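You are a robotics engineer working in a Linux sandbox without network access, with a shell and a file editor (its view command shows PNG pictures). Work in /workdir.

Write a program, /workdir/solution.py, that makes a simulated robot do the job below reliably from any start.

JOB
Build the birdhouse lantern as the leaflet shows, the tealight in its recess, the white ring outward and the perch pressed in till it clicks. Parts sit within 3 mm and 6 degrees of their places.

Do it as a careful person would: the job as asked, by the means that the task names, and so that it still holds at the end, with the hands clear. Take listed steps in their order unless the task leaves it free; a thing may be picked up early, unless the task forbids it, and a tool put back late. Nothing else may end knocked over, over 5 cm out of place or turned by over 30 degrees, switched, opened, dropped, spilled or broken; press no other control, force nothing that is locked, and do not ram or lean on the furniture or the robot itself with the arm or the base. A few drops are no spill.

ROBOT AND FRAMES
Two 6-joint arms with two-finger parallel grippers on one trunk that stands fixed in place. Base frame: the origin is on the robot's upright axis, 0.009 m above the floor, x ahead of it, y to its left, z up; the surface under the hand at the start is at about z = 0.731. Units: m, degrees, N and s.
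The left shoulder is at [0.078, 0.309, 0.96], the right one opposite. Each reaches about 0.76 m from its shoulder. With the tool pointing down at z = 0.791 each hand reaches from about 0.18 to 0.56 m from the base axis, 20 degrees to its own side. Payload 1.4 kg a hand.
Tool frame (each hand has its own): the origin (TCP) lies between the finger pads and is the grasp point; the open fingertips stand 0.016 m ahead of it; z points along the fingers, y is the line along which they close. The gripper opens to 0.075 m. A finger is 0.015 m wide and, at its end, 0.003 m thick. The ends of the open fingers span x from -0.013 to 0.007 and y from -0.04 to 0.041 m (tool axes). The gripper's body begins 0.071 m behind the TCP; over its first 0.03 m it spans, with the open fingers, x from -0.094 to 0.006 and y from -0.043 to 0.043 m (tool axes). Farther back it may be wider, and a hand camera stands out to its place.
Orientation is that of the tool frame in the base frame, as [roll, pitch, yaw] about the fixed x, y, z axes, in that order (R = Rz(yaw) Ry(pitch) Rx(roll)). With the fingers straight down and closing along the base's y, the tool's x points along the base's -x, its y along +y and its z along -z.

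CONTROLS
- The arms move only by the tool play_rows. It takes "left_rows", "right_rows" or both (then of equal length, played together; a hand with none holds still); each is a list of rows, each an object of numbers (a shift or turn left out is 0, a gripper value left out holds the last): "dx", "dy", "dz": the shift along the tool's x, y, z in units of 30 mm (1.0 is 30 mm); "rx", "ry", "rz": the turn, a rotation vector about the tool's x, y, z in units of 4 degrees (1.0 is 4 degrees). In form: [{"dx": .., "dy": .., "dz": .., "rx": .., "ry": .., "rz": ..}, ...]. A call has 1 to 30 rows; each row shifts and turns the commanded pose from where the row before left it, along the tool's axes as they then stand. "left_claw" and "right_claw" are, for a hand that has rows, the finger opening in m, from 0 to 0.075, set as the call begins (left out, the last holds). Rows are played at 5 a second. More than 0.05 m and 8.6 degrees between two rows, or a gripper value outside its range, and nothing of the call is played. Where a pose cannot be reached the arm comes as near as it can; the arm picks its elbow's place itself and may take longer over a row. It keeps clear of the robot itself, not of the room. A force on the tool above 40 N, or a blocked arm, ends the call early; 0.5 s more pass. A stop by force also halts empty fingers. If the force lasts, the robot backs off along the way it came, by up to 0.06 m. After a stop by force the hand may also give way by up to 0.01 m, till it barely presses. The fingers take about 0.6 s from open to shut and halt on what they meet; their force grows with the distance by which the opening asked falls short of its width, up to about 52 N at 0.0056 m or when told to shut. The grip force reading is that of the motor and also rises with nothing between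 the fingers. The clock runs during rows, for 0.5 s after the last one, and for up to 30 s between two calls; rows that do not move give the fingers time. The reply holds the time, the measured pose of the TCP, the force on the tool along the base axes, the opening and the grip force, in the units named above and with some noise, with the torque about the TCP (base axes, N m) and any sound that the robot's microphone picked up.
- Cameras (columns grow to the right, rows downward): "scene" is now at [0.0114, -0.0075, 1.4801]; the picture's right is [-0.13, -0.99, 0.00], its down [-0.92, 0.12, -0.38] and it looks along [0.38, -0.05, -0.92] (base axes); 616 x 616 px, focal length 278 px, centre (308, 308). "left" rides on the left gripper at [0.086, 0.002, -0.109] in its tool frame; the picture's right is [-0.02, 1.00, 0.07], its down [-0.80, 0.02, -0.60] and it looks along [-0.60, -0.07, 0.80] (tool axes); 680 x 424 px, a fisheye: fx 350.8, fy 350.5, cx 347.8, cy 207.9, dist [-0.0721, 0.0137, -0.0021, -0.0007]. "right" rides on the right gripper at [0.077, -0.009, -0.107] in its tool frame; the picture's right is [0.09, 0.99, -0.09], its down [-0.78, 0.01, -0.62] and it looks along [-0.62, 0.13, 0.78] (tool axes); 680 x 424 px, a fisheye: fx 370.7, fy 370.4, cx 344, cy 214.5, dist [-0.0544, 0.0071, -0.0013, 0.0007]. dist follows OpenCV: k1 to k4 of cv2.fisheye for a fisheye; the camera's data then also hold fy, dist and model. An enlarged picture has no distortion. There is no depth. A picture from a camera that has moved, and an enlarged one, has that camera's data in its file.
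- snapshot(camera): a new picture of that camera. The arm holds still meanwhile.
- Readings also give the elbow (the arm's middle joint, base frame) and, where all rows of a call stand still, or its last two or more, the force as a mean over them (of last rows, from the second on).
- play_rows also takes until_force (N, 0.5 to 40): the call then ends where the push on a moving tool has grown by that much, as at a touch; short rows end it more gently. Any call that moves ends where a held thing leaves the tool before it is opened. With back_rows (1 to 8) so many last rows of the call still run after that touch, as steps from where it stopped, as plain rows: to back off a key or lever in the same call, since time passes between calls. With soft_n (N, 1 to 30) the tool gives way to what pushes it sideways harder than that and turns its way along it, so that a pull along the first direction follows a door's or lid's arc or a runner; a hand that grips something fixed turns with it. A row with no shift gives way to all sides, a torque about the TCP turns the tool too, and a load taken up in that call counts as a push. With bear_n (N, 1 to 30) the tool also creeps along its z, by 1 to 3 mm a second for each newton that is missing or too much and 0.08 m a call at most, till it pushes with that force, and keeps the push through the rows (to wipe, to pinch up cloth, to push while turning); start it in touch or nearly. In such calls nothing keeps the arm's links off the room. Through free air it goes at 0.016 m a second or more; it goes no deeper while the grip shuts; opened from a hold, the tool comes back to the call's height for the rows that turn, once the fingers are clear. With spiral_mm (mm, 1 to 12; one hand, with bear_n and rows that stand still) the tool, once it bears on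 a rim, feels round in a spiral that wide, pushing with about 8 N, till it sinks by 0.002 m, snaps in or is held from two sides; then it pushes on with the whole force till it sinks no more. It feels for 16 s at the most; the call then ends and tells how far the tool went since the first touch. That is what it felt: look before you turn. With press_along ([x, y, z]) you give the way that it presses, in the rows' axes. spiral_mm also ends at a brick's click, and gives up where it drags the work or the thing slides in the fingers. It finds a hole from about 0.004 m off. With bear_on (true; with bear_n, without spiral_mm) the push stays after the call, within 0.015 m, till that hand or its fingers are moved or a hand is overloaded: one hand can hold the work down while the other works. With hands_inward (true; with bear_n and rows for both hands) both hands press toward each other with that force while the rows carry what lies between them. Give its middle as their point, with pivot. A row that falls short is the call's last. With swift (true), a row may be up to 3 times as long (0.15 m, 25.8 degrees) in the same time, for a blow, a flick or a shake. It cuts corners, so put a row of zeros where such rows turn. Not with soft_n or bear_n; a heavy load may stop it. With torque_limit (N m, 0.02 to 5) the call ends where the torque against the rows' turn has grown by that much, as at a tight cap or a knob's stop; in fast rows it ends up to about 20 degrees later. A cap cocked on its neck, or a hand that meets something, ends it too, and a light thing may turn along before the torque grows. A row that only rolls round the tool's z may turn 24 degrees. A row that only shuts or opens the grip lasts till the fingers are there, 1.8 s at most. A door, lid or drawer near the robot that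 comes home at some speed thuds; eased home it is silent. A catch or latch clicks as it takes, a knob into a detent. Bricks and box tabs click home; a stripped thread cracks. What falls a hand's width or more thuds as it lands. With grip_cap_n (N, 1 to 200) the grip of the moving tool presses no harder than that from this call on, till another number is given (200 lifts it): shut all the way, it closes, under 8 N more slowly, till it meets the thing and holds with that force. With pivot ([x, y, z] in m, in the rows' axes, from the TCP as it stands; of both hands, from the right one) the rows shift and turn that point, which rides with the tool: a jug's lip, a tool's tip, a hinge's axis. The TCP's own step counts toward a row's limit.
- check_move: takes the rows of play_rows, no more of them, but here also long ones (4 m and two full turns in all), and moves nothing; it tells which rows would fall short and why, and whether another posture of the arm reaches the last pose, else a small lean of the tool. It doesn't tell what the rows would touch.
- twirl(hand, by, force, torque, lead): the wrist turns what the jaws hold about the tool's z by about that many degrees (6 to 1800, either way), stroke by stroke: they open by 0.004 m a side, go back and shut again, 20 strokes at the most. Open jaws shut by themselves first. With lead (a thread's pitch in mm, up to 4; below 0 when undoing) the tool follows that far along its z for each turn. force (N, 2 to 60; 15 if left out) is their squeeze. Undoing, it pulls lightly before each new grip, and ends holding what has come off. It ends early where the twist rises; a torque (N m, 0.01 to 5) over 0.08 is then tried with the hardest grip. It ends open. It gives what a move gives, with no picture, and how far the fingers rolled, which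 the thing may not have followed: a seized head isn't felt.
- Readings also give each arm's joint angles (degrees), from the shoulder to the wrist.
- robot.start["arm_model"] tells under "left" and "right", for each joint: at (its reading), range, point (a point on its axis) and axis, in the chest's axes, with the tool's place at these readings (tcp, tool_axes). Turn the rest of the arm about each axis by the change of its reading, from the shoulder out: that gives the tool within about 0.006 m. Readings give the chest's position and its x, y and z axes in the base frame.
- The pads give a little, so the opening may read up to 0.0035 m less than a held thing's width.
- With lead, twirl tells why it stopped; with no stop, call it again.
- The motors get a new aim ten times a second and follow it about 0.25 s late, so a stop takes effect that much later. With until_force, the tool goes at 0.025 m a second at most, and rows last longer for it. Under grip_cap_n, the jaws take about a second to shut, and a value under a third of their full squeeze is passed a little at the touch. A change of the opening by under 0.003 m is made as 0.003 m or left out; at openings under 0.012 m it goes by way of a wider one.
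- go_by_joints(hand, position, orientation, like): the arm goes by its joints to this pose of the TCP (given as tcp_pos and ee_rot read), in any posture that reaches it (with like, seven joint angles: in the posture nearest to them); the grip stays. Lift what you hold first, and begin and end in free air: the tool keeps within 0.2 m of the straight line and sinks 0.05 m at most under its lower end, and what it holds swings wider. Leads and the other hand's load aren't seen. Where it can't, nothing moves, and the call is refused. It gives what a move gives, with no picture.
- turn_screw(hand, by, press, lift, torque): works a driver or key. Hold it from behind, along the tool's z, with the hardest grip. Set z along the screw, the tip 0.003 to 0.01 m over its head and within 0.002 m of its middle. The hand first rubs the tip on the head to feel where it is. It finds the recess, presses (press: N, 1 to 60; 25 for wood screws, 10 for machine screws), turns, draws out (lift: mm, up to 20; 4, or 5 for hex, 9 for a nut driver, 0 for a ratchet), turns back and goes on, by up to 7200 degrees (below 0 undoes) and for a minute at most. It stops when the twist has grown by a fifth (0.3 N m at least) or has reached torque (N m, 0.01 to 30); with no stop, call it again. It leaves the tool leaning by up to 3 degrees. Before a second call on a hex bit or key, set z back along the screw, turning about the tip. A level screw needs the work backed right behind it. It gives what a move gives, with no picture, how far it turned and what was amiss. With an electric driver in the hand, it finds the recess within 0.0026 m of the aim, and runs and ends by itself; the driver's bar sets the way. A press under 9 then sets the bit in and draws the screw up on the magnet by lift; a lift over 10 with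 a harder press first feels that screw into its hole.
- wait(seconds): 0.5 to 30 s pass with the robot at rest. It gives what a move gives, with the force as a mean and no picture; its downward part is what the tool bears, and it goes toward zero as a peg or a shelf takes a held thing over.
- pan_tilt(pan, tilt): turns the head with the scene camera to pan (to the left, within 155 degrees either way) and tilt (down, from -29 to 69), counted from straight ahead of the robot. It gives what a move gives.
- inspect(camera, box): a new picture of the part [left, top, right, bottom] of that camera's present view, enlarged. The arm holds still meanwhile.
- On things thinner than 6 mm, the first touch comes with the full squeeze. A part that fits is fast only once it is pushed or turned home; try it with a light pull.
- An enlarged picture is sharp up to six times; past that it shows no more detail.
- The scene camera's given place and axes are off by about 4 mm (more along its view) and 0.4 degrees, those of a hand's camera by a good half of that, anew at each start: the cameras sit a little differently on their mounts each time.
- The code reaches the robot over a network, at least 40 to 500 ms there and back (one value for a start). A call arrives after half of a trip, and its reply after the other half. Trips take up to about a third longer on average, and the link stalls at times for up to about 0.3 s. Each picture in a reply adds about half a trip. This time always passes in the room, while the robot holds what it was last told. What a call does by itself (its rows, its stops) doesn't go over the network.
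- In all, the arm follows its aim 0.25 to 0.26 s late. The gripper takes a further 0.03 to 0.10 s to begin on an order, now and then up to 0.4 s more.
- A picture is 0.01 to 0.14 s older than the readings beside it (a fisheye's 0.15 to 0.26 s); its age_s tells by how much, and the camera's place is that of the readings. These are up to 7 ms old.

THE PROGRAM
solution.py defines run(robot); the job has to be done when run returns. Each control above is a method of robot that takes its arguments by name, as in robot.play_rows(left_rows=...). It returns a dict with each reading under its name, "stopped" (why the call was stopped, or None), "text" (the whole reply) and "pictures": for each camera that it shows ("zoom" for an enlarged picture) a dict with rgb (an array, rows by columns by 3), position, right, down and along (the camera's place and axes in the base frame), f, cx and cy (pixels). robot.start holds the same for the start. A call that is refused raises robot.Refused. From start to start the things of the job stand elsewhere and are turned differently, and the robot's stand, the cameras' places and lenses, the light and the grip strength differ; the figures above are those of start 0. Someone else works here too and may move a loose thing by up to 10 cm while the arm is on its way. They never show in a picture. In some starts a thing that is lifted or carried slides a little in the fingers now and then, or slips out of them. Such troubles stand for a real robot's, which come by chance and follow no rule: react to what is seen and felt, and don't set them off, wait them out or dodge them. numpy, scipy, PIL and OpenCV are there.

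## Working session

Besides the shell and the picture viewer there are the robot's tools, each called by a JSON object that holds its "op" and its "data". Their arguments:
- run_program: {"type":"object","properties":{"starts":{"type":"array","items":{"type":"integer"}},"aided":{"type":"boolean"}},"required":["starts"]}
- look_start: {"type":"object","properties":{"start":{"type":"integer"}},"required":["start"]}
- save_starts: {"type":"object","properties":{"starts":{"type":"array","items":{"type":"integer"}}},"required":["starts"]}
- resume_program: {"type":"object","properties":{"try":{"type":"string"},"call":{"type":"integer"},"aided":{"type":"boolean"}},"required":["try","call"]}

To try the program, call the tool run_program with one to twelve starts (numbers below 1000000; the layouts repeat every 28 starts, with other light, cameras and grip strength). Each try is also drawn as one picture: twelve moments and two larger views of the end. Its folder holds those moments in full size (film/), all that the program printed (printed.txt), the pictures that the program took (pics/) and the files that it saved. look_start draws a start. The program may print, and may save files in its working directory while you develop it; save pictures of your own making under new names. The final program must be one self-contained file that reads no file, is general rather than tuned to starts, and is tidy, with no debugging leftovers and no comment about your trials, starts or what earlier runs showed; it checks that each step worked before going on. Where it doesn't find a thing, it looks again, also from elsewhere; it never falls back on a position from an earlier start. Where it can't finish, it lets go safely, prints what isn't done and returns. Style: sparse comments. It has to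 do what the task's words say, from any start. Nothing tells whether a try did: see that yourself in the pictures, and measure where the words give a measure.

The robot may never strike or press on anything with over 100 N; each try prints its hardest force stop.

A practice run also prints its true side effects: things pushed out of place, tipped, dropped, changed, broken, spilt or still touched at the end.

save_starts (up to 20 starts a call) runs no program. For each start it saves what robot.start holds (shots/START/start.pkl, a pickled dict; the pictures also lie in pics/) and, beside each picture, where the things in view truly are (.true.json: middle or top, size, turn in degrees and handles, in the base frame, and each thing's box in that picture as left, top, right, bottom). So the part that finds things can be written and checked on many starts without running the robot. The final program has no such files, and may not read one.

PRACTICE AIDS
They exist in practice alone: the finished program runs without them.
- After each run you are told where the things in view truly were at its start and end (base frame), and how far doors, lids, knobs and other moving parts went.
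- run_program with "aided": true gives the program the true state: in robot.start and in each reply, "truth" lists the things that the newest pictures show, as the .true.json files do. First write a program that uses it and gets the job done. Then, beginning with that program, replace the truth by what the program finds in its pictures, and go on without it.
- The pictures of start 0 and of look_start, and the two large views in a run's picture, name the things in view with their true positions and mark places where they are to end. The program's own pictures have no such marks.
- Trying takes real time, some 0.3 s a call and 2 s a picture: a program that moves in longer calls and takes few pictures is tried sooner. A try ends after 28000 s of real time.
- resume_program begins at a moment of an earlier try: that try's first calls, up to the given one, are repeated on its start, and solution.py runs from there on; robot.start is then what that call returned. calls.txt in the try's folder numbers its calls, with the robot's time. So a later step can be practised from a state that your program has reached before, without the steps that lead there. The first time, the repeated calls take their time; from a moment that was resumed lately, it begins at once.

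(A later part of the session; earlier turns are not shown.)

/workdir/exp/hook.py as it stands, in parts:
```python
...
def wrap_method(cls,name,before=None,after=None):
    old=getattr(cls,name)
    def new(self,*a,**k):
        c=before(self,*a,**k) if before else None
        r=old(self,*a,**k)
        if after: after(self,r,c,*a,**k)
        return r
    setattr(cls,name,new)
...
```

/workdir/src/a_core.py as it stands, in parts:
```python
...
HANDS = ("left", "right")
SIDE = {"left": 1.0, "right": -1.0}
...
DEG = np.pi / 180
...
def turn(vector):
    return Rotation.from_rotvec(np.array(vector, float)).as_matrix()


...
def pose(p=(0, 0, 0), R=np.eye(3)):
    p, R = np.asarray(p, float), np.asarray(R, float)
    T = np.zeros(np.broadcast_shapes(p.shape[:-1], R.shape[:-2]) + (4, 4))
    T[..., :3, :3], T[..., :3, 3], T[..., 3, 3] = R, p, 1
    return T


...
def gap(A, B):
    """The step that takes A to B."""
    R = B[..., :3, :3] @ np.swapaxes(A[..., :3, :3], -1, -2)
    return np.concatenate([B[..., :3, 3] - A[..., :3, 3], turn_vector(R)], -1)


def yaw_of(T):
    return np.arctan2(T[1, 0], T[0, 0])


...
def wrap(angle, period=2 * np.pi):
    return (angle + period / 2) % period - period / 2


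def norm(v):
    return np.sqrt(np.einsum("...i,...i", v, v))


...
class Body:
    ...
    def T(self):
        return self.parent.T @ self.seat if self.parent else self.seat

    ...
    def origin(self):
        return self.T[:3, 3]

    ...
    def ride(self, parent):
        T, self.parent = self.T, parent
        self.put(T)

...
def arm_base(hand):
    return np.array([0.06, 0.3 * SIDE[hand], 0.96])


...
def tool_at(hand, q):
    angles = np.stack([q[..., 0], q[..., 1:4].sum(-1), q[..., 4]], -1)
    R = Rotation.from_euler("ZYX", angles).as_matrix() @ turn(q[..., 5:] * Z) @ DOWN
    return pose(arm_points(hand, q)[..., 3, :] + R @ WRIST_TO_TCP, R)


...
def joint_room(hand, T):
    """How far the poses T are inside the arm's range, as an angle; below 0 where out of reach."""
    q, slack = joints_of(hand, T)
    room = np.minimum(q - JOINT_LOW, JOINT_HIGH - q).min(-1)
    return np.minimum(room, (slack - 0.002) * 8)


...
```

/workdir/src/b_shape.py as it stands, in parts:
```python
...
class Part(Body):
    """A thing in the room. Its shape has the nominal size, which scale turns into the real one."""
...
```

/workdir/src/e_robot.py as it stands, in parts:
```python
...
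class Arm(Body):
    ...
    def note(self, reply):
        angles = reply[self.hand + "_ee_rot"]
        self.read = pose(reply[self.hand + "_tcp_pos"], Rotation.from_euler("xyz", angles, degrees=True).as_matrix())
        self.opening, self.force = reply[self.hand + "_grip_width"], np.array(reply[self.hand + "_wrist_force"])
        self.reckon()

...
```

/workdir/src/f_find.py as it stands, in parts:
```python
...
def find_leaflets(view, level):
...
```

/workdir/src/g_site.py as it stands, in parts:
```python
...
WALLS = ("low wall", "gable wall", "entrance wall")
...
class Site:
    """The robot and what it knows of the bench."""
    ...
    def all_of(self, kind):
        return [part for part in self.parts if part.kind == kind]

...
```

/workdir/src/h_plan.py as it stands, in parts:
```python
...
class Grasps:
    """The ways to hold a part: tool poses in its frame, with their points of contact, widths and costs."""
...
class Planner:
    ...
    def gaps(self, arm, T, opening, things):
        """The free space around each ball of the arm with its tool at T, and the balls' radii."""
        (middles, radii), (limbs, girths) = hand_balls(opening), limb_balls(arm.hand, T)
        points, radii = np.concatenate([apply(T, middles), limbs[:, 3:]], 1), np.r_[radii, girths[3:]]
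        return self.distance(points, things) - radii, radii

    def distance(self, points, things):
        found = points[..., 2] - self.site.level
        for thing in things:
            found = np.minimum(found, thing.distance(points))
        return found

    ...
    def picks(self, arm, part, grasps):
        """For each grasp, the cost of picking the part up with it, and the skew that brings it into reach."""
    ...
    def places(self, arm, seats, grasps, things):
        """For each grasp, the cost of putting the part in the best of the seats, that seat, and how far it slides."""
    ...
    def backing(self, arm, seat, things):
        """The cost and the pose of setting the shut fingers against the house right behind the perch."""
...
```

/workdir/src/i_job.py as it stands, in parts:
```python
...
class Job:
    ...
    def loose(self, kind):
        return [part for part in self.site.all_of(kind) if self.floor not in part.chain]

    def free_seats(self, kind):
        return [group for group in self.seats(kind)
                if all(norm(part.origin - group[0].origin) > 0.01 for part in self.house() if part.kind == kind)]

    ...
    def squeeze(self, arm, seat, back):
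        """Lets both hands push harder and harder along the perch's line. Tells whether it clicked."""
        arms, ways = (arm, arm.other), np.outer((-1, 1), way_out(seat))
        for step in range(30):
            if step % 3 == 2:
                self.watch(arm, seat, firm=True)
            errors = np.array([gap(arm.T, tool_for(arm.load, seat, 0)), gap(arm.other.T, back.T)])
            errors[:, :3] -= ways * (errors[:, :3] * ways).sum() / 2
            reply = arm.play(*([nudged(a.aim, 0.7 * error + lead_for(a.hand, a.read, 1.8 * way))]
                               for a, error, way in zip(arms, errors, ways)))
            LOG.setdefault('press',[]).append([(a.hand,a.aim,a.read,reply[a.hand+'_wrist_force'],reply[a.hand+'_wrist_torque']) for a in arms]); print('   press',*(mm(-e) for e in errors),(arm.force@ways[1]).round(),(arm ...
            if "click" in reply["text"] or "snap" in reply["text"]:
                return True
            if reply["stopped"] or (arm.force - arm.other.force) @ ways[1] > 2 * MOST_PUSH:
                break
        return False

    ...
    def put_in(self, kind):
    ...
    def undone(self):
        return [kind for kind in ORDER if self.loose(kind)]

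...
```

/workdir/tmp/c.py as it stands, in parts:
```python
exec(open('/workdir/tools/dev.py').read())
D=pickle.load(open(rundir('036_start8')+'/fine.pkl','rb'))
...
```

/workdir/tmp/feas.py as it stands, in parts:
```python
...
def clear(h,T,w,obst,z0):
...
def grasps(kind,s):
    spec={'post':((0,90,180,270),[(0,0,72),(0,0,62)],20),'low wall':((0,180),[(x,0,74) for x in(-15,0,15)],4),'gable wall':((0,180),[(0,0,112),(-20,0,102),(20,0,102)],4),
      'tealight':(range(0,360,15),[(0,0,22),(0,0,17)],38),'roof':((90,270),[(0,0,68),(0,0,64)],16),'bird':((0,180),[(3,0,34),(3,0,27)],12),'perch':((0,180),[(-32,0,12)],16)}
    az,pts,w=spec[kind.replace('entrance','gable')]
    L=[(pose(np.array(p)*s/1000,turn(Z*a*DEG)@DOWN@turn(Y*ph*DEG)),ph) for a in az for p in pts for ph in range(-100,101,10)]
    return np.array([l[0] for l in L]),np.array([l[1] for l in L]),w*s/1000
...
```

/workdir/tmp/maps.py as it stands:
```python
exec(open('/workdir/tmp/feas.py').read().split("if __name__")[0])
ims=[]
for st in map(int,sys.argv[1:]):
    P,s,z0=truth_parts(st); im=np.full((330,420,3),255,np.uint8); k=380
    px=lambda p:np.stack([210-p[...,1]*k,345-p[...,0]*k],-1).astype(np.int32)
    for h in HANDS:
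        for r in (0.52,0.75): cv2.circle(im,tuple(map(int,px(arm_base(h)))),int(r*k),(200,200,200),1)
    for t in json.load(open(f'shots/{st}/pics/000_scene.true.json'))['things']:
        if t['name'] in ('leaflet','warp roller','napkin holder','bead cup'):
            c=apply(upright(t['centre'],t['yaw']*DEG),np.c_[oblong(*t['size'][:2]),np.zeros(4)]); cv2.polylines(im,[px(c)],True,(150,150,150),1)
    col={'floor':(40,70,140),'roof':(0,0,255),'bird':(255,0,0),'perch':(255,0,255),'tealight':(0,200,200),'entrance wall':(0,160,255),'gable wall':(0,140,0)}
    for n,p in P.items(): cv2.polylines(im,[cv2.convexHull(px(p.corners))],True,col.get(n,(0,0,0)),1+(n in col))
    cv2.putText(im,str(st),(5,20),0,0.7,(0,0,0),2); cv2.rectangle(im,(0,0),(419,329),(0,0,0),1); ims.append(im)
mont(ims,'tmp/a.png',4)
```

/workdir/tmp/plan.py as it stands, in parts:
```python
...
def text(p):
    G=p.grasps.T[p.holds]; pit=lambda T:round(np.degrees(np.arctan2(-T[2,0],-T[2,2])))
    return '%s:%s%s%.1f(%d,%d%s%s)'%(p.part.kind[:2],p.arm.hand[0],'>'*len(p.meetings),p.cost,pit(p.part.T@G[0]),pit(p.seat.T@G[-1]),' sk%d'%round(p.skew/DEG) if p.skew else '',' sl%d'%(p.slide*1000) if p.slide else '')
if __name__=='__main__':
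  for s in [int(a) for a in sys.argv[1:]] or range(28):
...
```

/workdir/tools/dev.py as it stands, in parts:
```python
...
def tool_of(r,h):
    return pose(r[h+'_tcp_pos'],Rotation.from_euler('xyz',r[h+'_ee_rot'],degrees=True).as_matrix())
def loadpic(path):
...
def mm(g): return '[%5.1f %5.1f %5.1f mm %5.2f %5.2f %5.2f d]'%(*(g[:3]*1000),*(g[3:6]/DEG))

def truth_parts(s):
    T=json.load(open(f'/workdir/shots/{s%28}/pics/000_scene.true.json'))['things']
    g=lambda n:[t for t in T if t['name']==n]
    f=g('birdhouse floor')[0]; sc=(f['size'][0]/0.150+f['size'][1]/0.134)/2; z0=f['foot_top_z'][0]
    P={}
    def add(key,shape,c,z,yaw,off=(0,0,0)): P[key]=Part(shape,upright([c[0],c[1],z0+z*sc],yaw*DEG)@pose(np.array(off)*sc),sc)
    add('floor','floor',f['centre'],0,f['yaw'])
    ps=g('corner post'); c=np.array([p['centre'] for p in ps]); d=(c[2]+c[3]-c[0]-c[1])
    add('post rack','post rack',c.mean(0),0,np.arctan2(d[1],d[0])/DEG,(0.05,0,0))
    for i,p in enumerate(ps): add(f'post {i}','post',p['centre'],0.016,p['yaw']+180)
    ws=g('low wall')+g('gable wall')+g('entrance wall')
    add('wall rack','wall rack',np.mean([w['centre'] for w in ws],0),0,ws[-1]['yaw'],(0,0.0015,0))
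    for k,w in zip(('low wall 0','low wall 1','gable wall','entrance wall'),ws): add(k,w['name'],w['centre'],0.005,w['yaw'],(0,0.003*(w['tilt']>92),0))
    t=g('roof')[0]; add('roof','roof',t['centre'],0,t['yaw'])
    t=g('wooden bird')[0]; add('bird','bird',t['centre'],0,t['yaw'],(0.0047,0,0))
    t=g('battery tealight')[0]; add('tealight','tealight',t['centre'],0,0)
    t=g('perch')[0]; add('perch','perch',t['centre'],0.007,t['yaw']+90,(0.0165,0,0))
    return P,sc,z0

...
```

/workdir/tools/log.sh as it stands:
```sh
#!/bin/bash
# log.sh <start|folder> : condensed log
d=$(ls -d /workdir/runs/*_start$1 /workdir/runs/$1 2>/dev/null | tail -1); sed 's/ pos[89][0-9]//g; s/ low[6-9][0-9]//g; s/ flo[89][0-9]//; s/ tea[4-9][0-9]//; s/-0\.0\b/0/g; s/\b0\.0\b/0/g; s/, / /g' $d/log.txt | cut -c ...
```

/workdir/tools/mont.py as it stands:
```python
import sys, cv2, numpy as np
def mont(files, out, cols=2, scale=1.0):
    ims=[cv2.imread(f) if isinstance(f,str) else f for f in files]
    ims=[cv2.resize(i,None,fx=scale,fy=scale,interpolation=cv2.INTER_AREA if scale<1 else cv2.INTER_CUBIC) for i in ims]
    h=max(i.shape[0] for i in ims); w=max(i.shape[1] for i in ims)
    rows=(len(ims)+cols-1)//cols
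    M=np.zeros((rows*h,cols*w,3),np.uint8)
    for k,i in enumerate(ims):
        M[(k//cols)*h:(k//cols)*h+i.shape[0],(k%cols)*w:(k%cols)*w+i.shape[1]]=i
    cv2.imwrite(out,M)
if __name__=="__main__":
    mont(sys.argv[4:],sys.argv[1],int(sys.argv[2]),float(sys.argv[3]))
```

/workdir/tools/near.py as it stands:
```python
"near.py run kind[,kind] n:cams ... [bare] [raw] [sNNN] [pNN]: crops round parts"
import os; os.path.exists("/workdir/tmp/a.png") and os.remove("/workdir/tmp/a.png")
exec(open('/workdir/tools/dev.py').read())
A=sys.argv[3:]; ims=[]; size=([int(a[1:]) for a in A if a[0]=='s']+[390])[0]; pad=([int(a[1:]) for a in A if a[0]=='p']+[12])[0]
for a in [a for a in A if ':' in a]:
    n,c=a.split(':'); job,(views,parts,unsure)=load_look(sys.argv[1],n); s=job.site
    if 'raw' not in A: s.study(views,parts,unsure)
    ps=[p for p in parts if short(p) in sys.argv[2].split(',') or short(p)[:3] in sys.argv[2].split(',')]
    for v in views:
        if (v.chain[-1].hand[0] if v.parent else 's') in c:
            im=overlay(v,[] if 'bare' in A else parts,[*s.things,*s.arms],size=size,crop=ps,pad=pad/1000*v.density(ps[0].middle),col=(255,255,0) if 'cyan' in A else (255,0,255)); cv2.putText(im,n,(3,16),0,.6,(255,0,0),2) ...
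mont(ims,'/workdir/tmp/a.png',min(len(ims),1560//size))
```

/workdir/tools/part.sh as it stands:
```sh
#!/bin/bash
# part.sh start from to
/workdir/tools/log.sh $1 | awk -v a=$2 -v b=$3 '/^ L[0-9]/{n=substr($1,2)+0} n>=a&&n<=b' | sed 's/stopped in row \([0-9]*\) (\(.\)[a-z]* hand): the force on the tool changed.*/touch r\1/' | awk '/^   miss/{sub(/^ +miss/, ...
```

View /workdir/tmp/a.png

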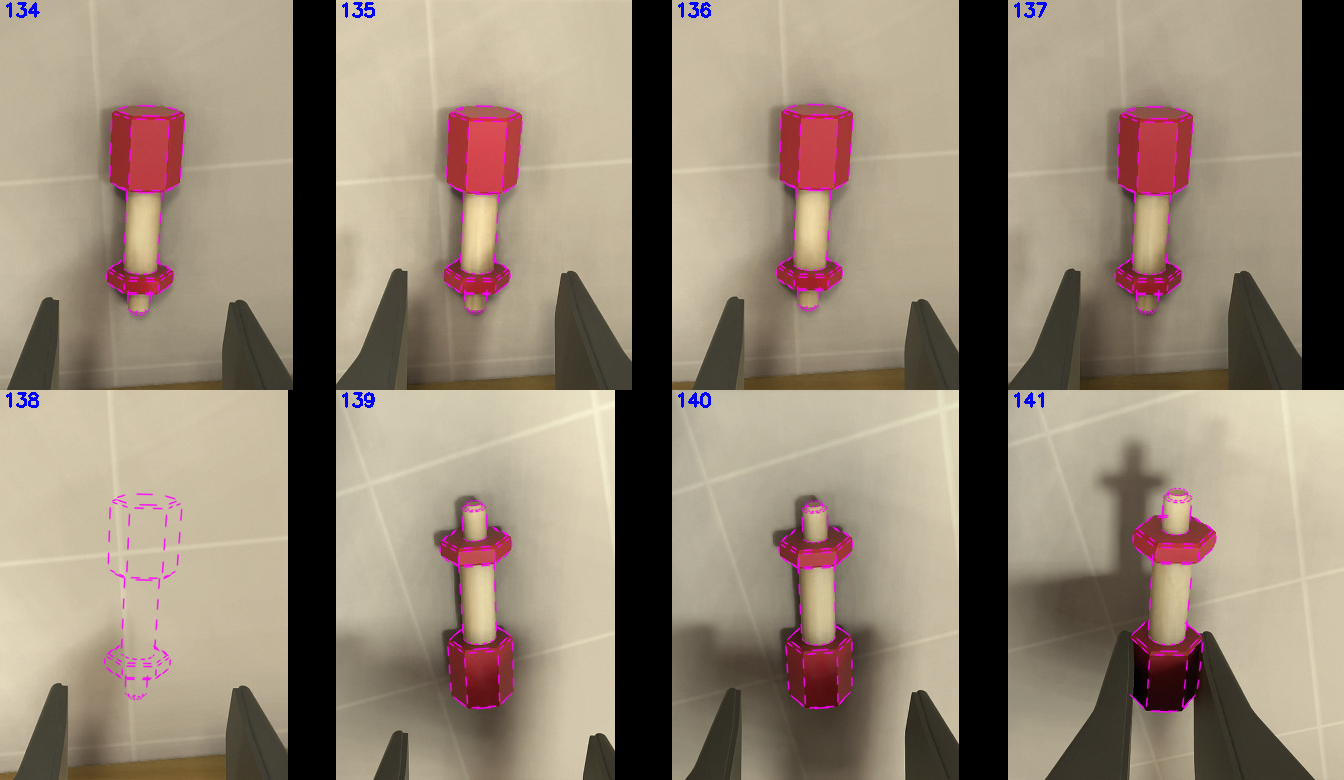

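```bash
cd /workdir && tools/part.sh 035_start0 80 86 | cut -c1-200; cat > tmp/fake.py <<'EOF'
"kinematic stand-in: fake.py [starts] [from=kind]"
exec(open('/workdir/tools/dev.py').read())
OUT=[]; W={'w':0}
class Fake:
    Refused=ZeroDivisionError
    def __init__(s,n):
        s.start=pickle.load(open(f'/workdir/shots/{n}/start.pkl','rb')); s.T={h:tool_of(s.start,h) for h in HANDS}; s.o={h:.075 for h in HANDS}; s.t=0
    def play_rows(s,**k):
        r={'stopped':None,'text':'heard: snap'}
        for h in HANDS:
            for row in k.get(h+'_rows',()):
                v=np.array(list(row.values())); assert norm(v[:3])*.03<=.05 and norm(v[3:])*4<=8.6,v
                s.T[h]=s.T[h]@pose(v[:3]*.03,turn(v[3:]*4*DEG)); s.t+=.2
                if joint_room(h,s.T[h])<-2*DEG and OUT[-1:]!=['LIMIT']: OUT.append('LIMIT')
            if h+'_claw' in k: s.o[h]=k[h+'_claw'] or (W['w'] or (s.o[h] if W['job'].site.arms[HANDS.index(h)].load else 0))
            r|={h+'_tcp_pos':s.T[h][:3,3],h+'_ee_rot':Rotation.from_matrix(s.T[h][:3,:3]).as_euler('xyz',degrees=True),h+'_grip_width':s.o[h],h+'_wrist_force':[0,0,0],h+'_wrist_torque':[0,0,0]}
        return r
def make_job(s):
    job=W['job']=Job(Fake(s)); P,sc,z0=truth_parts(s); site=job.site; site.parts=list(P.values()); site.scale=sc; site.level=z0; job.floor=P['floor']
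    for k,p in P.items():
        if p.kind=='post': p.ride(P['post rack'])
        if p.kind in WALLS: p.ride(P['wall rack'])
    f=f'/workdir/tmp/leaf{s}.pkl'
    if not os.path.exists(f): pickle.dump([(l.seat,l.scale) for l in find_leaflets(site.head,z0)],open(f,'wb'))
    site.leaflets=[Part('leaflet',*a) for a in pickle.load(open(f,'rb'))]
    return job
def text(p):
    G=p.grasps.T[p.holds]; pit=lambda T:round(np.degrees(np.arctan2(-T[2,0],-T[2,2])))
    return '%s:%s%s%.1f(%d,%d%s%s)'%(p.part.kind[:2],p.arm.hand[0],'>'*len(p.meetings),p.cost,pit(p.part.T@G[0]),pit(p.seat.T@G[-1]),' sk%d'%round(p.skew/DEG) if p.skew else '',' sl%d'%(p.slide*1000) if p.slide else '')
Site.look=lambda s,parts,*a,**k:{p:1.0 for p in parts}
def pre(s,arm,part,grasps,k,*a): W['w']=grasps.widths[k]
wrap_method(Job,'take',pre,lambda *a:W.update(w=0))
wrap_method(Job,'fetch',lambda s,p:OUT.append(text(p) if p.cost>1.5 or 'all' in sys.argv else p.part.kind[0]))
SAFE=[]
wrap_method(Planner,'safety',None,lambda s,r,*a:SAFE.append(r))
wrap_method(Planner,'route',lambda *a:SAFE.clear(),lambda s,r,c,arm,T:max(SAFE)<0 and OUT.append('tight%s%.0f'%(arm.hand[0],max(SAFE)*1000)))
_print=print
def print(*a,**k):
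    if not str(a[0]).startswith('   press'): _print(*a,**k)
def teleport(job,kind):
    if kind=='entrance wall' and not job.front: job.front=min((1,-1),key=job.rehearse)
    part=([p for p in job.loose(kind) if isinstance(p.parent,Arm)] or job.loose(kind))[0]; seat=job.free_seats(kind)[0][0]
    part.parent,part.seat=seat.parent,seat.seat
    for a in job.site.arms: a.load=None
def reset(job):
    for a in job.site.arms:
        a.aim=job.site.robot.T[a.hand]=tool_at(a.hand, np.array([82 * SIDE[a.hand], -20, 18, -20, 0, 0]) * DEG); a.note(job.site.robot.play_rows())
if __name__=='__main__':
  only=[a for a in sys.argv[1:] if not a.isdigit() and a!='all']
  for s in [int(a) for a in sys.argv[1:] if a.isdigit()] or range(28):
    job=make_job(s); OUT.clear(); t=time.time(); reset(job)
    while job.undone():
        kind=job.undone()[0]
        if only and kind[:3] not in only: teleport(job,kind); continue
        try: job.put_in(kind)
        except Trouble as e:
            OUT.append('<<%s>>'%str(e).upper()); teleport(job,kind); reset(job)
    print(s,*OUT,'%.0fs'%(time.time()-t),flush=True)
EOF
tail -25 tools/dev.py; (python3 tmp/fake.py $(seq 0 13) > tmp/o1 2>&1 &) ; timeout 570 python3 tmp/fake.py $(seq 14 27) > tmp/o2 2>&1; cat tmp/o1 tmp/o2
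```

```text
 L80 c442 lr per*80 l[-1.2 -1.0 1.6|-0.2 0.1 -0.3] r[-0.1 0.3 -2.2|-0.3 0.3 0] per*[1.3 0.5 0.2|-0.3 1.7 -0.7]
 L81 c445 lr per*87
  grip c448 13.5 mm 52.0 N
 L82 c451 l per*89 per*[-1.1 0.5 1.0|0.1 0.4 0.4]
 L83 c457 lr per*83 per*[-0.4 -0.2 -0.1|-0.1 -1.1 -0.1]
 L84 c460 lr per*87
  grip c462 13.9 mm 52.0 N
 L85 c465 r per*80 per*[1.0 0 -1.2|-0.1 1.0 -0.1]
 L86 c470 slr gab94 ent96 per*78 l[-1.8 -3.0 0.5|-0.6 0.7 0.4] r[-0.1 1.9 1.5|0.4 0.1 -0.2] per*[-5.0 -0.6 2.2|0.6 -3.4 0.4] M [0.4 104.7 15.7] [3.4 -1.1 0.1] [-3 -1 -1]
  grip c472 0 mm 40.2 N
    print(' '.join('%s=%.2f(%.2f)'%(k,par[k],sd[i]) for i,k in enumerate(free)),np.round(sups,2))
    return par,sups
exec(open('/workdir/exp/hook.py').read())
def rundir(r): return sorted(glob.glob('/workdir/runs/'+(r if 'start' in r else '*_start'+r)))[-1]
def load_look(r,n): return thaw(pickle.load(open(rundir(r)+'/look%03d.pkl'%int(n),'rb')),{})
def load_survey(f,level=None):
    f=rundir(f.replace('runs/','')); s=int(f.split('start')[1]); P,sc,z0=truth_parts(s)
    if os.path.exists(f+'/data.pkl'):
        d=pickle.load(open(f+'/data.pkl','rb')); ps=[d['scene']]+d['tiles']
    else: ps=[loadpic(p) for p in sorted(glob.glob(f+'/pics/*.png'))[3:10]]
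    w,*tiles=[View.of(p) for p in ps]; L=find_leaflets(w,level or z0)
    return Survey(w,tiles,level or z0,[Part('plate',np.eye(4))]+L),L,P,sc,s
def look_items(run,ns,kinds,joint=False,least=0.15):
    "items for shapefit from saved looks"
    items=[]
    for n in ns:
        job,(views,parts,unsure)=load_look(run,n); s=job.site; s.study(views,parts,unsure); B=[*s.things,*s.arms]
        if joint:
            for v in views: v.ride(None)
            items.append(([(v,p,B) for v in views for p in parts],{**{v:v.doubt([3,3,3,1,1,1]) for v in views},**{p:leeway(p) for p in parts}})); continue
        for v in views:
            for t in s.tracks(v,[p for p in parts if p.kind in kinds]):
                if t.extent>least:
                    w=View(v.rgb,v.T,v.f,v.centre,v.dist); items.append(([(w,t.part,B)],{w:w.doubt([3,3,3,.4,.4,.4],t.part.T)}))
    return items
0 t p p po:l3.2(40,40 sk-10) po:r3.7(60,60 sk-5) l l e g pe:r>14.7(-20,-20) r b 34s
1 t p p p p l l en:l4.6(-50,-50 sk5 sl20) ga:r3.2(30,30 sl20) pe:l4.2(0,0) <<THE HOUSE CAN'T BE HELD FROM BEHIND>> r tightl-2 b 25s
2 t p p p po:l1.9(40,40) lo:r3.9(30,30 sk10) lo:r4.0(50,50 sk-10) en:r9.3(70,70 sk-35) ga:r7.1(60,60 sk-25) pe:r>8.4(0,40) r b 28s
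3 t p p p p l l en:l5.8(60,60 sk-20) ga:l3.8(60,60 sk10) pe:r13.6(10,10 sk-35) tightl-18 r tightl-14 LIMIT b 28s
4 t p p p p l l en:r5.4(40,40 sk-15) ga:r3.4(50,50 sk10) pe:r>9.4(0,30) r b 25s
5 t p p p p l l en:l>>7.9(70,30) tightr-0 ga:r4.2(70,70 sk-15) pe:r>8.8(-10,0) tightr-3 r tightr-0 b 30s
6 t p po:r2.4(60,60 sk-5) po:r4.7(70,70) po:l6.5(70,70 sk-5) l lo:r>5.1(-40,60 sl10) en:r>>7.6(10,30) g p r b 29s
7 t p p p p l l en:r>>7.8(50,60) g pe:r>>15.2(20,10) r b 25s
8 t p p p po:l4.4(60,60 sk-5) l lo:r2.8(30,30 sl20) en:r2.0(30,30) g pe:r>7.1(-10,-10) r bi:l1.5(30,30) 26s
9 t p p p p l lo:l4.6(-30,-30 sl10) e g pe:l>7.1(-10,50) r bi:l>>8.9(-10,20) 23s
10 t p p p p lo:r3.8(60,60 sk-10) lo:r4.4(50,50 sk-15) en:r>>14.6(70,70 sk-20) tightl-1 <<NO CLEAR WAY FOR THE LEFT HAND>> ga:r7.5(70,70 sk-20 sl10) pe:r>13.4(10,10) r bi:r1.6(50,50) 23s
11 <<THE TEALIGHT IS OUT OF REACH>> p p p po:l>>8.4(60,60) l l e g pe:r>8.6(0,50) <<NO CLEAR WAY FOR THE RIGHT HAND>> r bi:r9.0(50,50 sk25) tightr-0 26s
12 t p p p p lo:r2.7(40,40 sl10) lo:l2.5(60,60 sl10) en:l>>11.4(40,50 sk5) ga:r5.4(60,60 sk20) pe:l>>13.5(-20,10) r bi:l>>9.1(20,30) 26s
14 t p p p p lo:r3.1(50,50 sl30) lo:l5.4(40,40 sk15) en:r>4.5(50,60) g p r b 21s
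15 t p p p p lo:r4.9(50,50 sk-5) lo:l8.1(60,60 sk-25 sl10) e <<THE GABLE WALL IS OUT OF REACH>> pe:r>7.4(-20,50) r b 20s
16 t p p p p l lo:r2.1(-20,-20 sl10) en:r5.6(50,50 sk-20) ga:r3.0(70,70 sk-10) pe:r>8.3(0,50) r b 21s
17 <<THE TEALIGHT IS OUT OF REACH>> p p p p l l e g pe:r>>10.8(10,-20) r bi:r3.0(10,10 sk5) 23s
18 t p p p p lo:r6.7(70,70 sk-5 sl20) <<THE LOW WALL IS OUT OF REACH>> en:l9.1(70,70 sk-25) ga:r7.5(70,70 sk15) pe:r9.0(-30,-30 sk-10) ro:l>4.9(60,40) b 23s
19 t p p p p l l en:r4.4(0,0) g pe:r>9.5(-10,-10) <<THE HOUSE CAN'T BE HELD FROM BEHIND>> r b 25s
20 t p p po:r6.7(60,60 sk-20) po:l>>9.0(40,60) l lo:r5.2(40,40 sl30) en:r3.2(40,40) g pe:l4.1(-20,-20 sk10) r bi:l>6.8(40,70) 29s
21 t p po:l2.8(50,50) po:l7.8(70,70 sk5) po:l>>9.7(70,50) l lo:r>5.2(-40,50 sl10) e g pe:r>7.0(-20,50) r bi:l>5.6(-20,80) 26s
22 <<THE TEALIGHT IS OUT OF REACH>> p p p p lo:l2.8(60,60 sl10) lo:r4.3(40,40 sk15) en:l4.6(70,70 sk10) ga:r7.6(70,70 sk25) <<THE PERCH IS OUT OF REACH>> r b 23s
23 t p p p p l lo:l1.8(40,40 sl10) e g pe:r>7.6(-10,50) r bi:r7.1(40,40 sk-15) 24s
24 t p po:r2.0(60,60) po:l2.2(50,50 sk-5) po:l>>13.1(50,40 sk15) l l en:r4.2(60,60) g pe:r>13.0(0,0 sk-10) ro:r4.7(60,60 sk15) bi:l3.3(40,40) 30s
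25 t p p p po:l>>7.8(50,50) l lo:r>4.3(-50,50) en:r>>7.7(20,40) g p ro:l1.6(50,50) bi:r5.9(40,40 sk-10) tightr-0 tightr-0 33s
26 <<THE TEALIGHT IS OUT OF REACH>> p p p p l l en:r>>10.0(-20,20 sk-5) ga:r1.9(50,50 sk-5) pe:r>14.0(10,0) tightr-3 r tightr-4 bi:r9.5(50,50 sk-30) tightr-0 31s
27 t p p p po:l1.7(0,0) l l en:r2.0(30,30) g pe:l5.2(-10,-10 sk15) r bi:l4.4(40,40 sk-15) 26s
```

```bash
cd /workdir && cat > tmp/x.py <<'EOF'
__name__='x'; exec(open('/workdir/tmp/fake.py').read())
for s in range(28):
    job=make_job(s); reset(job); site=job.site; pl=job.planner; o=[]
    f=job.floor; o.append('fl(%.2f %.2f %d)'%(*f.origin[:2],wrap(yaw_of(f.T),np.pi)/DEG))
    near=min((p.distance(f.origin[None]+Z*np.array([[.005],[.012]]),.3).min(),p.kind) for p in site.parts if p is not f); o.append('free%.0f'%(near[0]*1000))
    t,=site.all_of('tealight'); o.append('tea%.3f'%min(norm((t.origin-arm_base(h))[:2]) for h in HANDS))
    p,=site.all_of('perch'); g=Grasps(p)
    while job.undone()[0]!='entrance wall': teleport(job,job.undone()[0])
    for front in (1,-1):
        job.front=front
        for k in ('entrance wall','gable wall'):
            (w,),seat=site.all_of(k),job.seats(k)[0][0]; w.parent,w.seat=seat.parent,seat.seat
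        seats=job.seats('perch')[0]; th=[t for t in site.things if t is not p]
        for a in site.arms:
            b=pl.backing(a.other,seats[0],th)[0]; c=pl.places(a,seats,g,th)[0].min()
            if np.isfinite(c): o.append('%s%+d:%.1f+%.1f'%(a.hand[0],front,c-b,b))
    o.append('pick(%.2f %.2f)'%tuple(p.origin[:2])); o+=['%.1f'%pl.picks(a,p,g)[0].min() for a in site.arms]
    print(s,*o,flush=True)
EOF
python3 tmp/x.py; python3 tools/maps.py; ls -t tmp/*.png | head -1
```

```text
0 fl(0.31 -0.11 -9) free95 tea0.251 l+1:5.9+0.9 r+1:0.1+0.4 l-1:5.0+0.1 pick(0.34 -0.22) 6.5 4.1
1 fl(0.31 0.07 7) free107 tea0.467 l+1:0.2+2.9 r+1:0.2+0.7 l-1:0.5+0.1 r-1:2.5+0.6 pick(0.35 -0.05) 0.5 0.8
2 fl(0.43 -0.04 67) free135 tea0.431 r+1:0.3+0.1 l-1:0.4+0.6 pick(0.49 -0.20) inf 0.6
3 fl(0.44 -0.11 -88) free97 tea0.499 l-1:2.8+0.1 r-1:2.7+0.1 pick(0.30 -0.19) 3.4 5.5
4 fl(0.35 -0.04 13) free134 tea0.238 l+1:2.5+0.4 r+1:0.1+0.1 l-1:1.1+0.1 pick(0.44 -0.23) inf 0.6
5 fl(0.37 -0.01 85) free125 tea0.496 l-1:1.0+0.4 r-1:0.3+0.6 pick(0.44 -0.17) 12.8 0.5
6 fl(0.47 -0.08 40) free95 tea0.330 l+1:0.1+0.3 r-1:0.1+0.1 pick(0.31 -0.09) 1.1 0.5
7 fl(0.49 -0.00 85) free110 tea0.344 r+1:2.8+0.1 pick(0.40 -0.07) 1.7 1.7
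8 fl(0.47 -0.01 -11) free101 tea0.240 r+1:0.1+0.3 l-1:0.2+0.1 r-1:2.6+1.0 pick(0.40 -0.18) 6.1 0.5
9 fl(0.49 0.29 11) free83 tea0.352 r+1:0.4+0.2 l-1:0.1+0.2 pick(0.45 0.16) 0.7 4.7
10 fl(0.49 0.05 -88) free118 tea0.439 l+1:3.1+0.1 pick(0.54 -0.17) inf 1.0
11 fl(0.52 -0.15 60) free116 tea0.704 r+1:0.9+0.1 l-1:0.1+1.2 pick(0.34 -0.18) 1.1 0.6
12 fl(0.49 0.11 -82) free118 tea0.339 l+1:2.5+0.1 pick(0.38 0.03) 0.8 1.4
13 fl(0.39 0.05 -14) free111 tea0.405 r+1:0.2+0.1 l-1:0.1+0.1 pick(0.54 0.06) 3.3 inf
14 fl(0.49 0.12 13) free105 tea0.388 l+1:0.3+5.7 r+1:0.2+0.1 l-1:0.3+0.1 r-1:2.6+1.0 pick(0.34 -0.11) 0.9 0.5
15 fl(0.50 -0.07 63) free97 tea0.535 r+1:1.0+0.1 l-1:0.2+1.3 pick(0.39 -0.21) 1.8 0.4
16 fl(0.41 0.10 56) free116 tea0.596 r+1:0.1+0.2 l-1:0.2+0.4 pick(0.49 -0.12) inf 0.6
17 fl(0.37 -0.15 2) free92 tea0.658 r+1:0.1+0.1 l-1:0.2+0.1 pick(0.34 -0.33) inf 0.5
18 fl(0.52 -0.06 -27) free87 tea0.281 r+1:0.2+0.3 l-1:0.5+0.1 pick(0.40 -0.07) 1.6 1.6
19 fl(0.27 0.03 2) free110 tea0.479 l+1:0.3+1.4 r+1:0.1+0.9 l-1:1.9+0.1 r-1:0.7+0.7 pick(0.40 -0.10) 1.1 0.5
20 fl(0.53 -0.09 -21) free96 tea0.442 r+1:0.2+0.3 l-1:0.1+0.1 r-1:5.3+1.3 pick(0.40 -0.08) 1.3 1.3
21 fl(0.52 -0.08 45) free117 tea0.364 r+1:0.3+0.1 l-1:0.1+0.4 pick(0.32 -0.23) inf 0.7
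22 fl(0.43 0.01 3) free109 tea0.688 l+1:0.6+0.1 r+1:0.8+0.8 l-1:0.6+1.3 r-1:0.1+0.3 pick(0.56 -0.05) inf inf
23 fl(0.48 0.04 61) free104 tea0.285 r+1:0.3+0.1 l-1:0.2+1.0 pick(0.40 -0.15) 1.9 0.5
24 fl(0.46 -0.07 -46) free112 tea0.566 l+1:0.4+0.1 r-1:0.1+0.8 pick(0.38 -0.18) 3.4 1.4
25 fl(0.50 -0.07 49) free107 tea0.478 r+1:0.3+0.1 l-1:0.2+0.4 pick(0.32 -0.02) 0.4 0.4
26 fl(0.34 -0.02 88) free120 tea0.729 l-1:0.5+0.8 r-1:0.3+0.8 pick(0.50 -0.03) 5.0 4.7
27 fl(0.34 -0.04 -16) free128 tea0.209 l+1:0.5+1.4 r+1:0.2+0.2 l-1:0.3+0.1 r-1:1.2+0.9 pick(0.34 -0.18) 4.0 0.5
tmp/a.png
```

View /workdir/tmp/a.png

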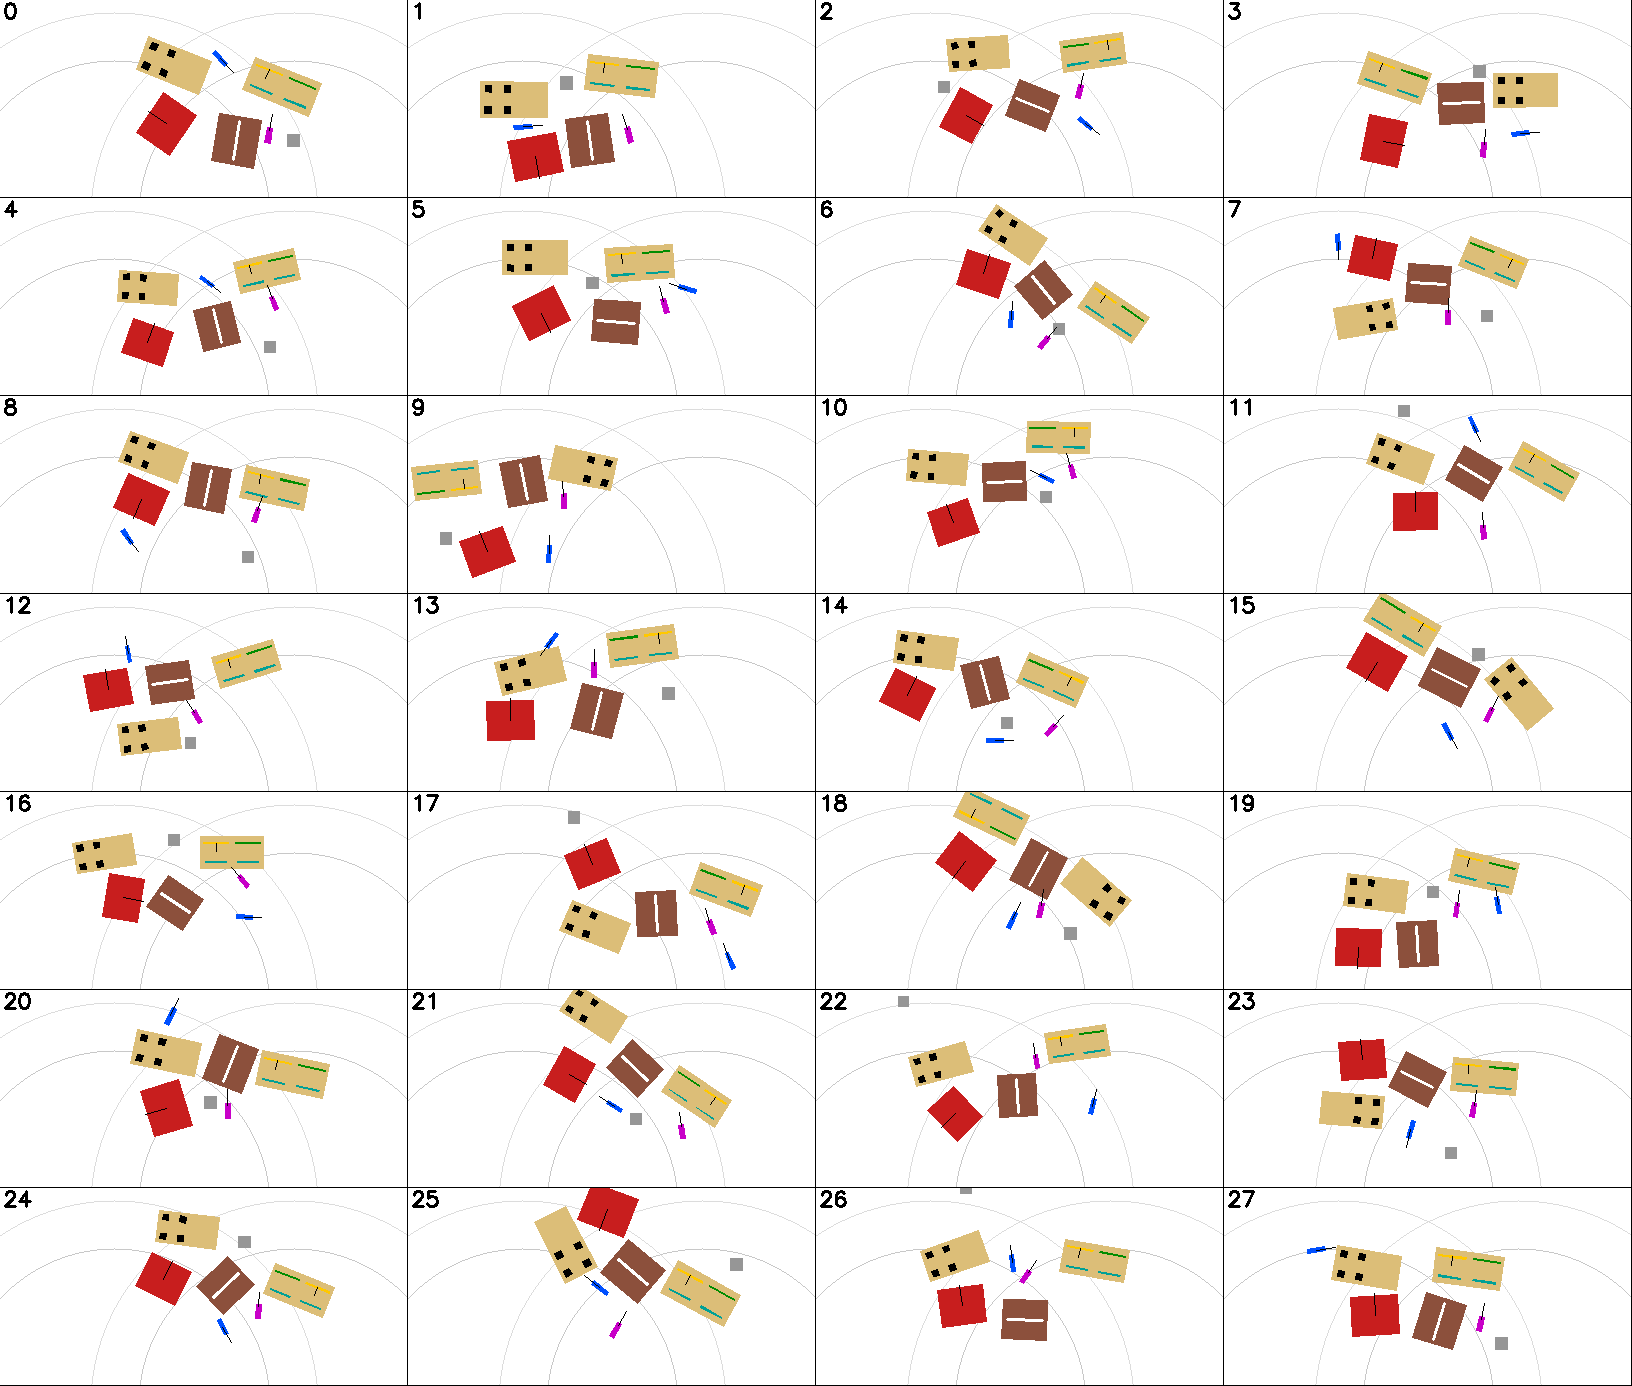

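```bash
cd /workdir && cat > tmp/x.py <<'EOF'
__name__='x'; exec(open('/workdir/tmp/fake.py').read())
for s in (11,17,22,26):
    job=make_job(s); reset(job); site=job.site; pl=job.planner
    t,=site.all_of('tealight'); a=min(site.arms,key=lambda a:norm(t.origin-arm_base(a.hand))); g=Grasps(t)
    T=t.T@g.T; room=joint_room(a.hand,T); print(s,a.hand,t.origin,site.level,'pick',pl.picks(a,t,g)[0].min(),[pl.places(b,job.seats('tealight')[0],g,[x for x in site.things if x is not t])[0][np.isfinite(pl.picks(a,t,g)[0])].min(initial=99) for b in site.arms])
    k=np.flatnonzero(room>0); gaps,r=pl.gaps(a,T[k],g.opening,[x for x in site.things if x is not t]); m=gaps.min(1)
    for i in np.argsort(-np.minimum(m,room[k]/20))[:3]:
        print('   pitch',round(np.degrees(np.arctan2(-T[k[i]][2,0],-T[k[i]][2,2]))),'room',round(room[k[i]]/DEG,1),'gap',round(m[i]*1000,1),'ball',gaps[i].argmin(),len(r),r[gaps[i].argmin()],g.contacts[k[i]],'table',round(pl.gaps(a,T[k[i]][None],g.opening,[])[0].min()*1000,1))
EOF
python3 tmp/x.py
```

```text
11 left [0.729 0.08  0.732] 0.732 pick inf [np.float64(99.0), np.float64(99.0)]
   pitch 60 room 1.9 gap -26.7 ball 181 200 0.027 [0.     0.     0.0145] table -26.7
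   pitch 60 room 6.8 gap -27.3 ball 181 200 0.027 [0.     0.     0.0145] table -26.7
   pitch 60 room 10.8 gap -27.3 ball 181 200 0.027 [0.     0.     0.0145] table -26.7
17 left [0.695 0.127 0.733] 0.733 pick inf [np.float64(99.0), np.float64(99.0)]
   pitch 40 room 2.5 gap 2.5 ball 4 200 0.0005 [0.    0.    0.012] table 2.5
   pitch 40 room 2.5 gap 5.5 ball 4 200 0.0005 [0.     0.     0.0149] table 5.5
   pitch 50 room 16.4 gap 1.7 ball 181 200 0.027 [0.     0.     0.0149] table 1.7
22 left [0.742 0.388 0.743] 0.743 pick inf [np.float64(99.0), np.float64(99.0)]
   pitch 50 room 4.9 gap 0.7 ball 181 200 0.027 [0.    0.    0.014] table 0.7
   pitch 50 room 4.8 gap -2.1 ball 173 200 0.015 [0.    0.    0.014] table 0.7
   pitch 50 room 4.9 gap -2.1 ball 181 200 0.027 [0.     0.     0.0112] table -2.1
26 left [0.779 0.181 0.747] 0.747 pick inf [np.float64(99.0), np.float64(99.0)]
   pitch 70 room 8.8 gap -53.9 ball 181 200 0.027 [0.     0.     0.0148] table -53.9
   pitch 70 room 1.9 gap -53.9 ball 181 200 0.027 [0.     0.     0.0148] table -53.9
   pitch 70 room 9.6 gap -53.9 ball 181 200 0.027 [0.     0.     0.0148] table -53.9
```

```bash
cd /workdir && cat > tmp/x.py <<'EOF'
exec(open('/workdir/tools/dev.py').read())
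for s in (0,1,27,4,8,14):
    P,sc,z0=truth_parts(s); o=[]
    for n in (1,3,9,17,30,50,70,90,100,110,120,130):
        f=f'/workdir/runs/035_start{s}/look%03d.pkl'%n
        if os.path.exists(f): d=pickle.load(open(f,'rb'))[0]['site']; o.append('%.1f'%((d['scale']/sc-1)*100))
    print(s,round(sc,3),*o,'lev %.1f'%((d['level']-z0)*1000),d['errors']['state'][:3]*1000, [mm(gap(np.eye(4),a['mount']['seat'])) for a in d['arms']])
EOF
python3 tmp/x.py; tools/part.sh 035_start4 123 131 | cut -c1-260;  python3 tools/near.py 035_start4 bir 125:l 126:l 128:lr 129:lr 130:l 131:l s390 p18
```

```text
0 1.067 -1.2 -0.7 0.0 -0.6 -0.6 -0.5 -0.5 -0.4 -0.4 -0.3 lev 2.1 [ 8.4248  3.7393 -1.2315] ['[1.8 1.8 -0.4 | -0.4 0.1 0.0]', '[4.2 -0.7 -4.3 | 0.1 -0.1 -0.0]']
1 1.07 -0.7 -0.1 -0.0 -0.2 -0.1 0.3 0.4 lev -1.9 [ 0.3997  3.8897 -2.3323] ['[-2.4 1.1 -3.2 | 0.0 -0.0 0.0]', '[-3.3 -0.9 -1.2 | 0.0 0.0 -0.1]']
27 1.035 1.1 -0.2 -0.1 -0.3 -0.7 -0.6 -0.5 -0.6 -0.5 -0.5 -0.4 -0.3 lev 1.4 [ 7.4824 -3.4143 -2.8337] ['[-0.2 2.1 -2.8 | -0.2 -0.1 0.1]', '[-4.6 0.2 -0.5 | -0.0 -0.1 -0.2]']
4 0.94 -1.8 -2.2 -0.7 0.2 0.2 0.1 0.0 -0.1 0.0 0.1 0.2 0.2 lev -15.2 [  6.1545   3.3957 -17.5046] ['[-1.5 -0.0 1.2 | -0.1 -0.0 0.1]', '[0.3 -0.7 -4.1 | 0.1 0.0 0.3]']
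8 0.986 -1.4 -1.3 -0.0 -0.7 -0.7 -0.4 -0.6 -0.6 -0.4 -0.4 -0.4 -0.4 lev 1.3 [-0.4123 -1.1754 -0.0927] ['[0.3 0.4 -2.6 | -0.0 0.1 0.1]', '[3.3 -1.5 -6.4 | 0.1 -0.0 -0.0]']
14 0.975 -0.4 -0.8 -0.0 -1.2 -1.2 -1.2 -1.0 -0.6 -0.5 lev -6.0 [-10.6784   1.5425  -8.0702] ['[2.8 2.1 -0.9 | 0.1 0.1 -0.1]', '[-0.4 1.4 -2.1 | 0.0 -0.1 -0.3]']

 L123 c716 lr roo88 gab2 ent92 pos28 per86 roo[-0.2 -0.8 2.0|0 -0.1 0.1]
PLAN c716 t1478 cpu106 bird 5.7 left [[3.0 0 27.0]] pitch 40 40 skew 20 slide 0 [0. 0.]
 L124 c720 sl bir85 bir[0.2 0 0|0 0 0.4]
 L125 c722 l bir71
  grip c726 13.0 mm 3.8 N
  grip c728 11.1 mm 53.4 N
 L126 c729 l bir*45 bir*[19.0 1.5 2.9|2.8 -5.6 3.7]
 L127 c733 slr roo92 gab3 ent92 pos48 per87 bir*54 l[1.9 2.5 -0.4|0.6 -0.2 0.1] roo[0.4 2.1 -1.3|0.2 -0.1 -0.1] bir*[9.6 -0.6 -0.3|2.6 -2.4 0.2] M [-5.5 0 18.7] [-1.4 -2.5 -1.8] [0 0 1]
 L128 c739 slr roo90 gab3 ent93 pos64 per88 bir*66 bir*[-0.3 0.3 -3.5|-0.2 -0.6 0.3] M [-2.9 -1.6 10.3] [-0.1 -0.4 -0.4] [0 4 -2]
 L129 c747 lr roo89 gab3 ent94 low16 pos20 per89 bir*69 bir*[-0.7 0.3 1.5|-0.6 -1.0 0.1] M [0.7 0.6 -8.4] [0.9 -0.5 0] [1 -4 0]
 L130 c750 lr roo89 gab3 ent94 low24 pos21 per88 bir*76 bir*[-1.3 0.3 2.0|-0.4 -1.5 0] M [3.0 0.3 -12.3] [0.7 -1.8 0.3] [2 -6 1]
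  !c751 heard: thud
 L131 c754 lr roo91 gab4 ent92 pos24 bir18 per87 l[1.2 1.1 0.2|0.2 -0.3 0.3] bir[1.2 -0.8 0.1|3.0 4.8 3.5]
Setback: the bird did not stay in its place
   refound bird 0.8538207497159929 [0.5786 0.0472 0.731 ] 90.00001444586493
Setback: the bird is out of reach
Setback: the bird is out of reach
Setback: the bird is out of reach
Setback: the bird is out of reach
Setback: the bird is out of reach
UNDONE ['bird']
END calls 822 scale 0.942 level 0.7248
```

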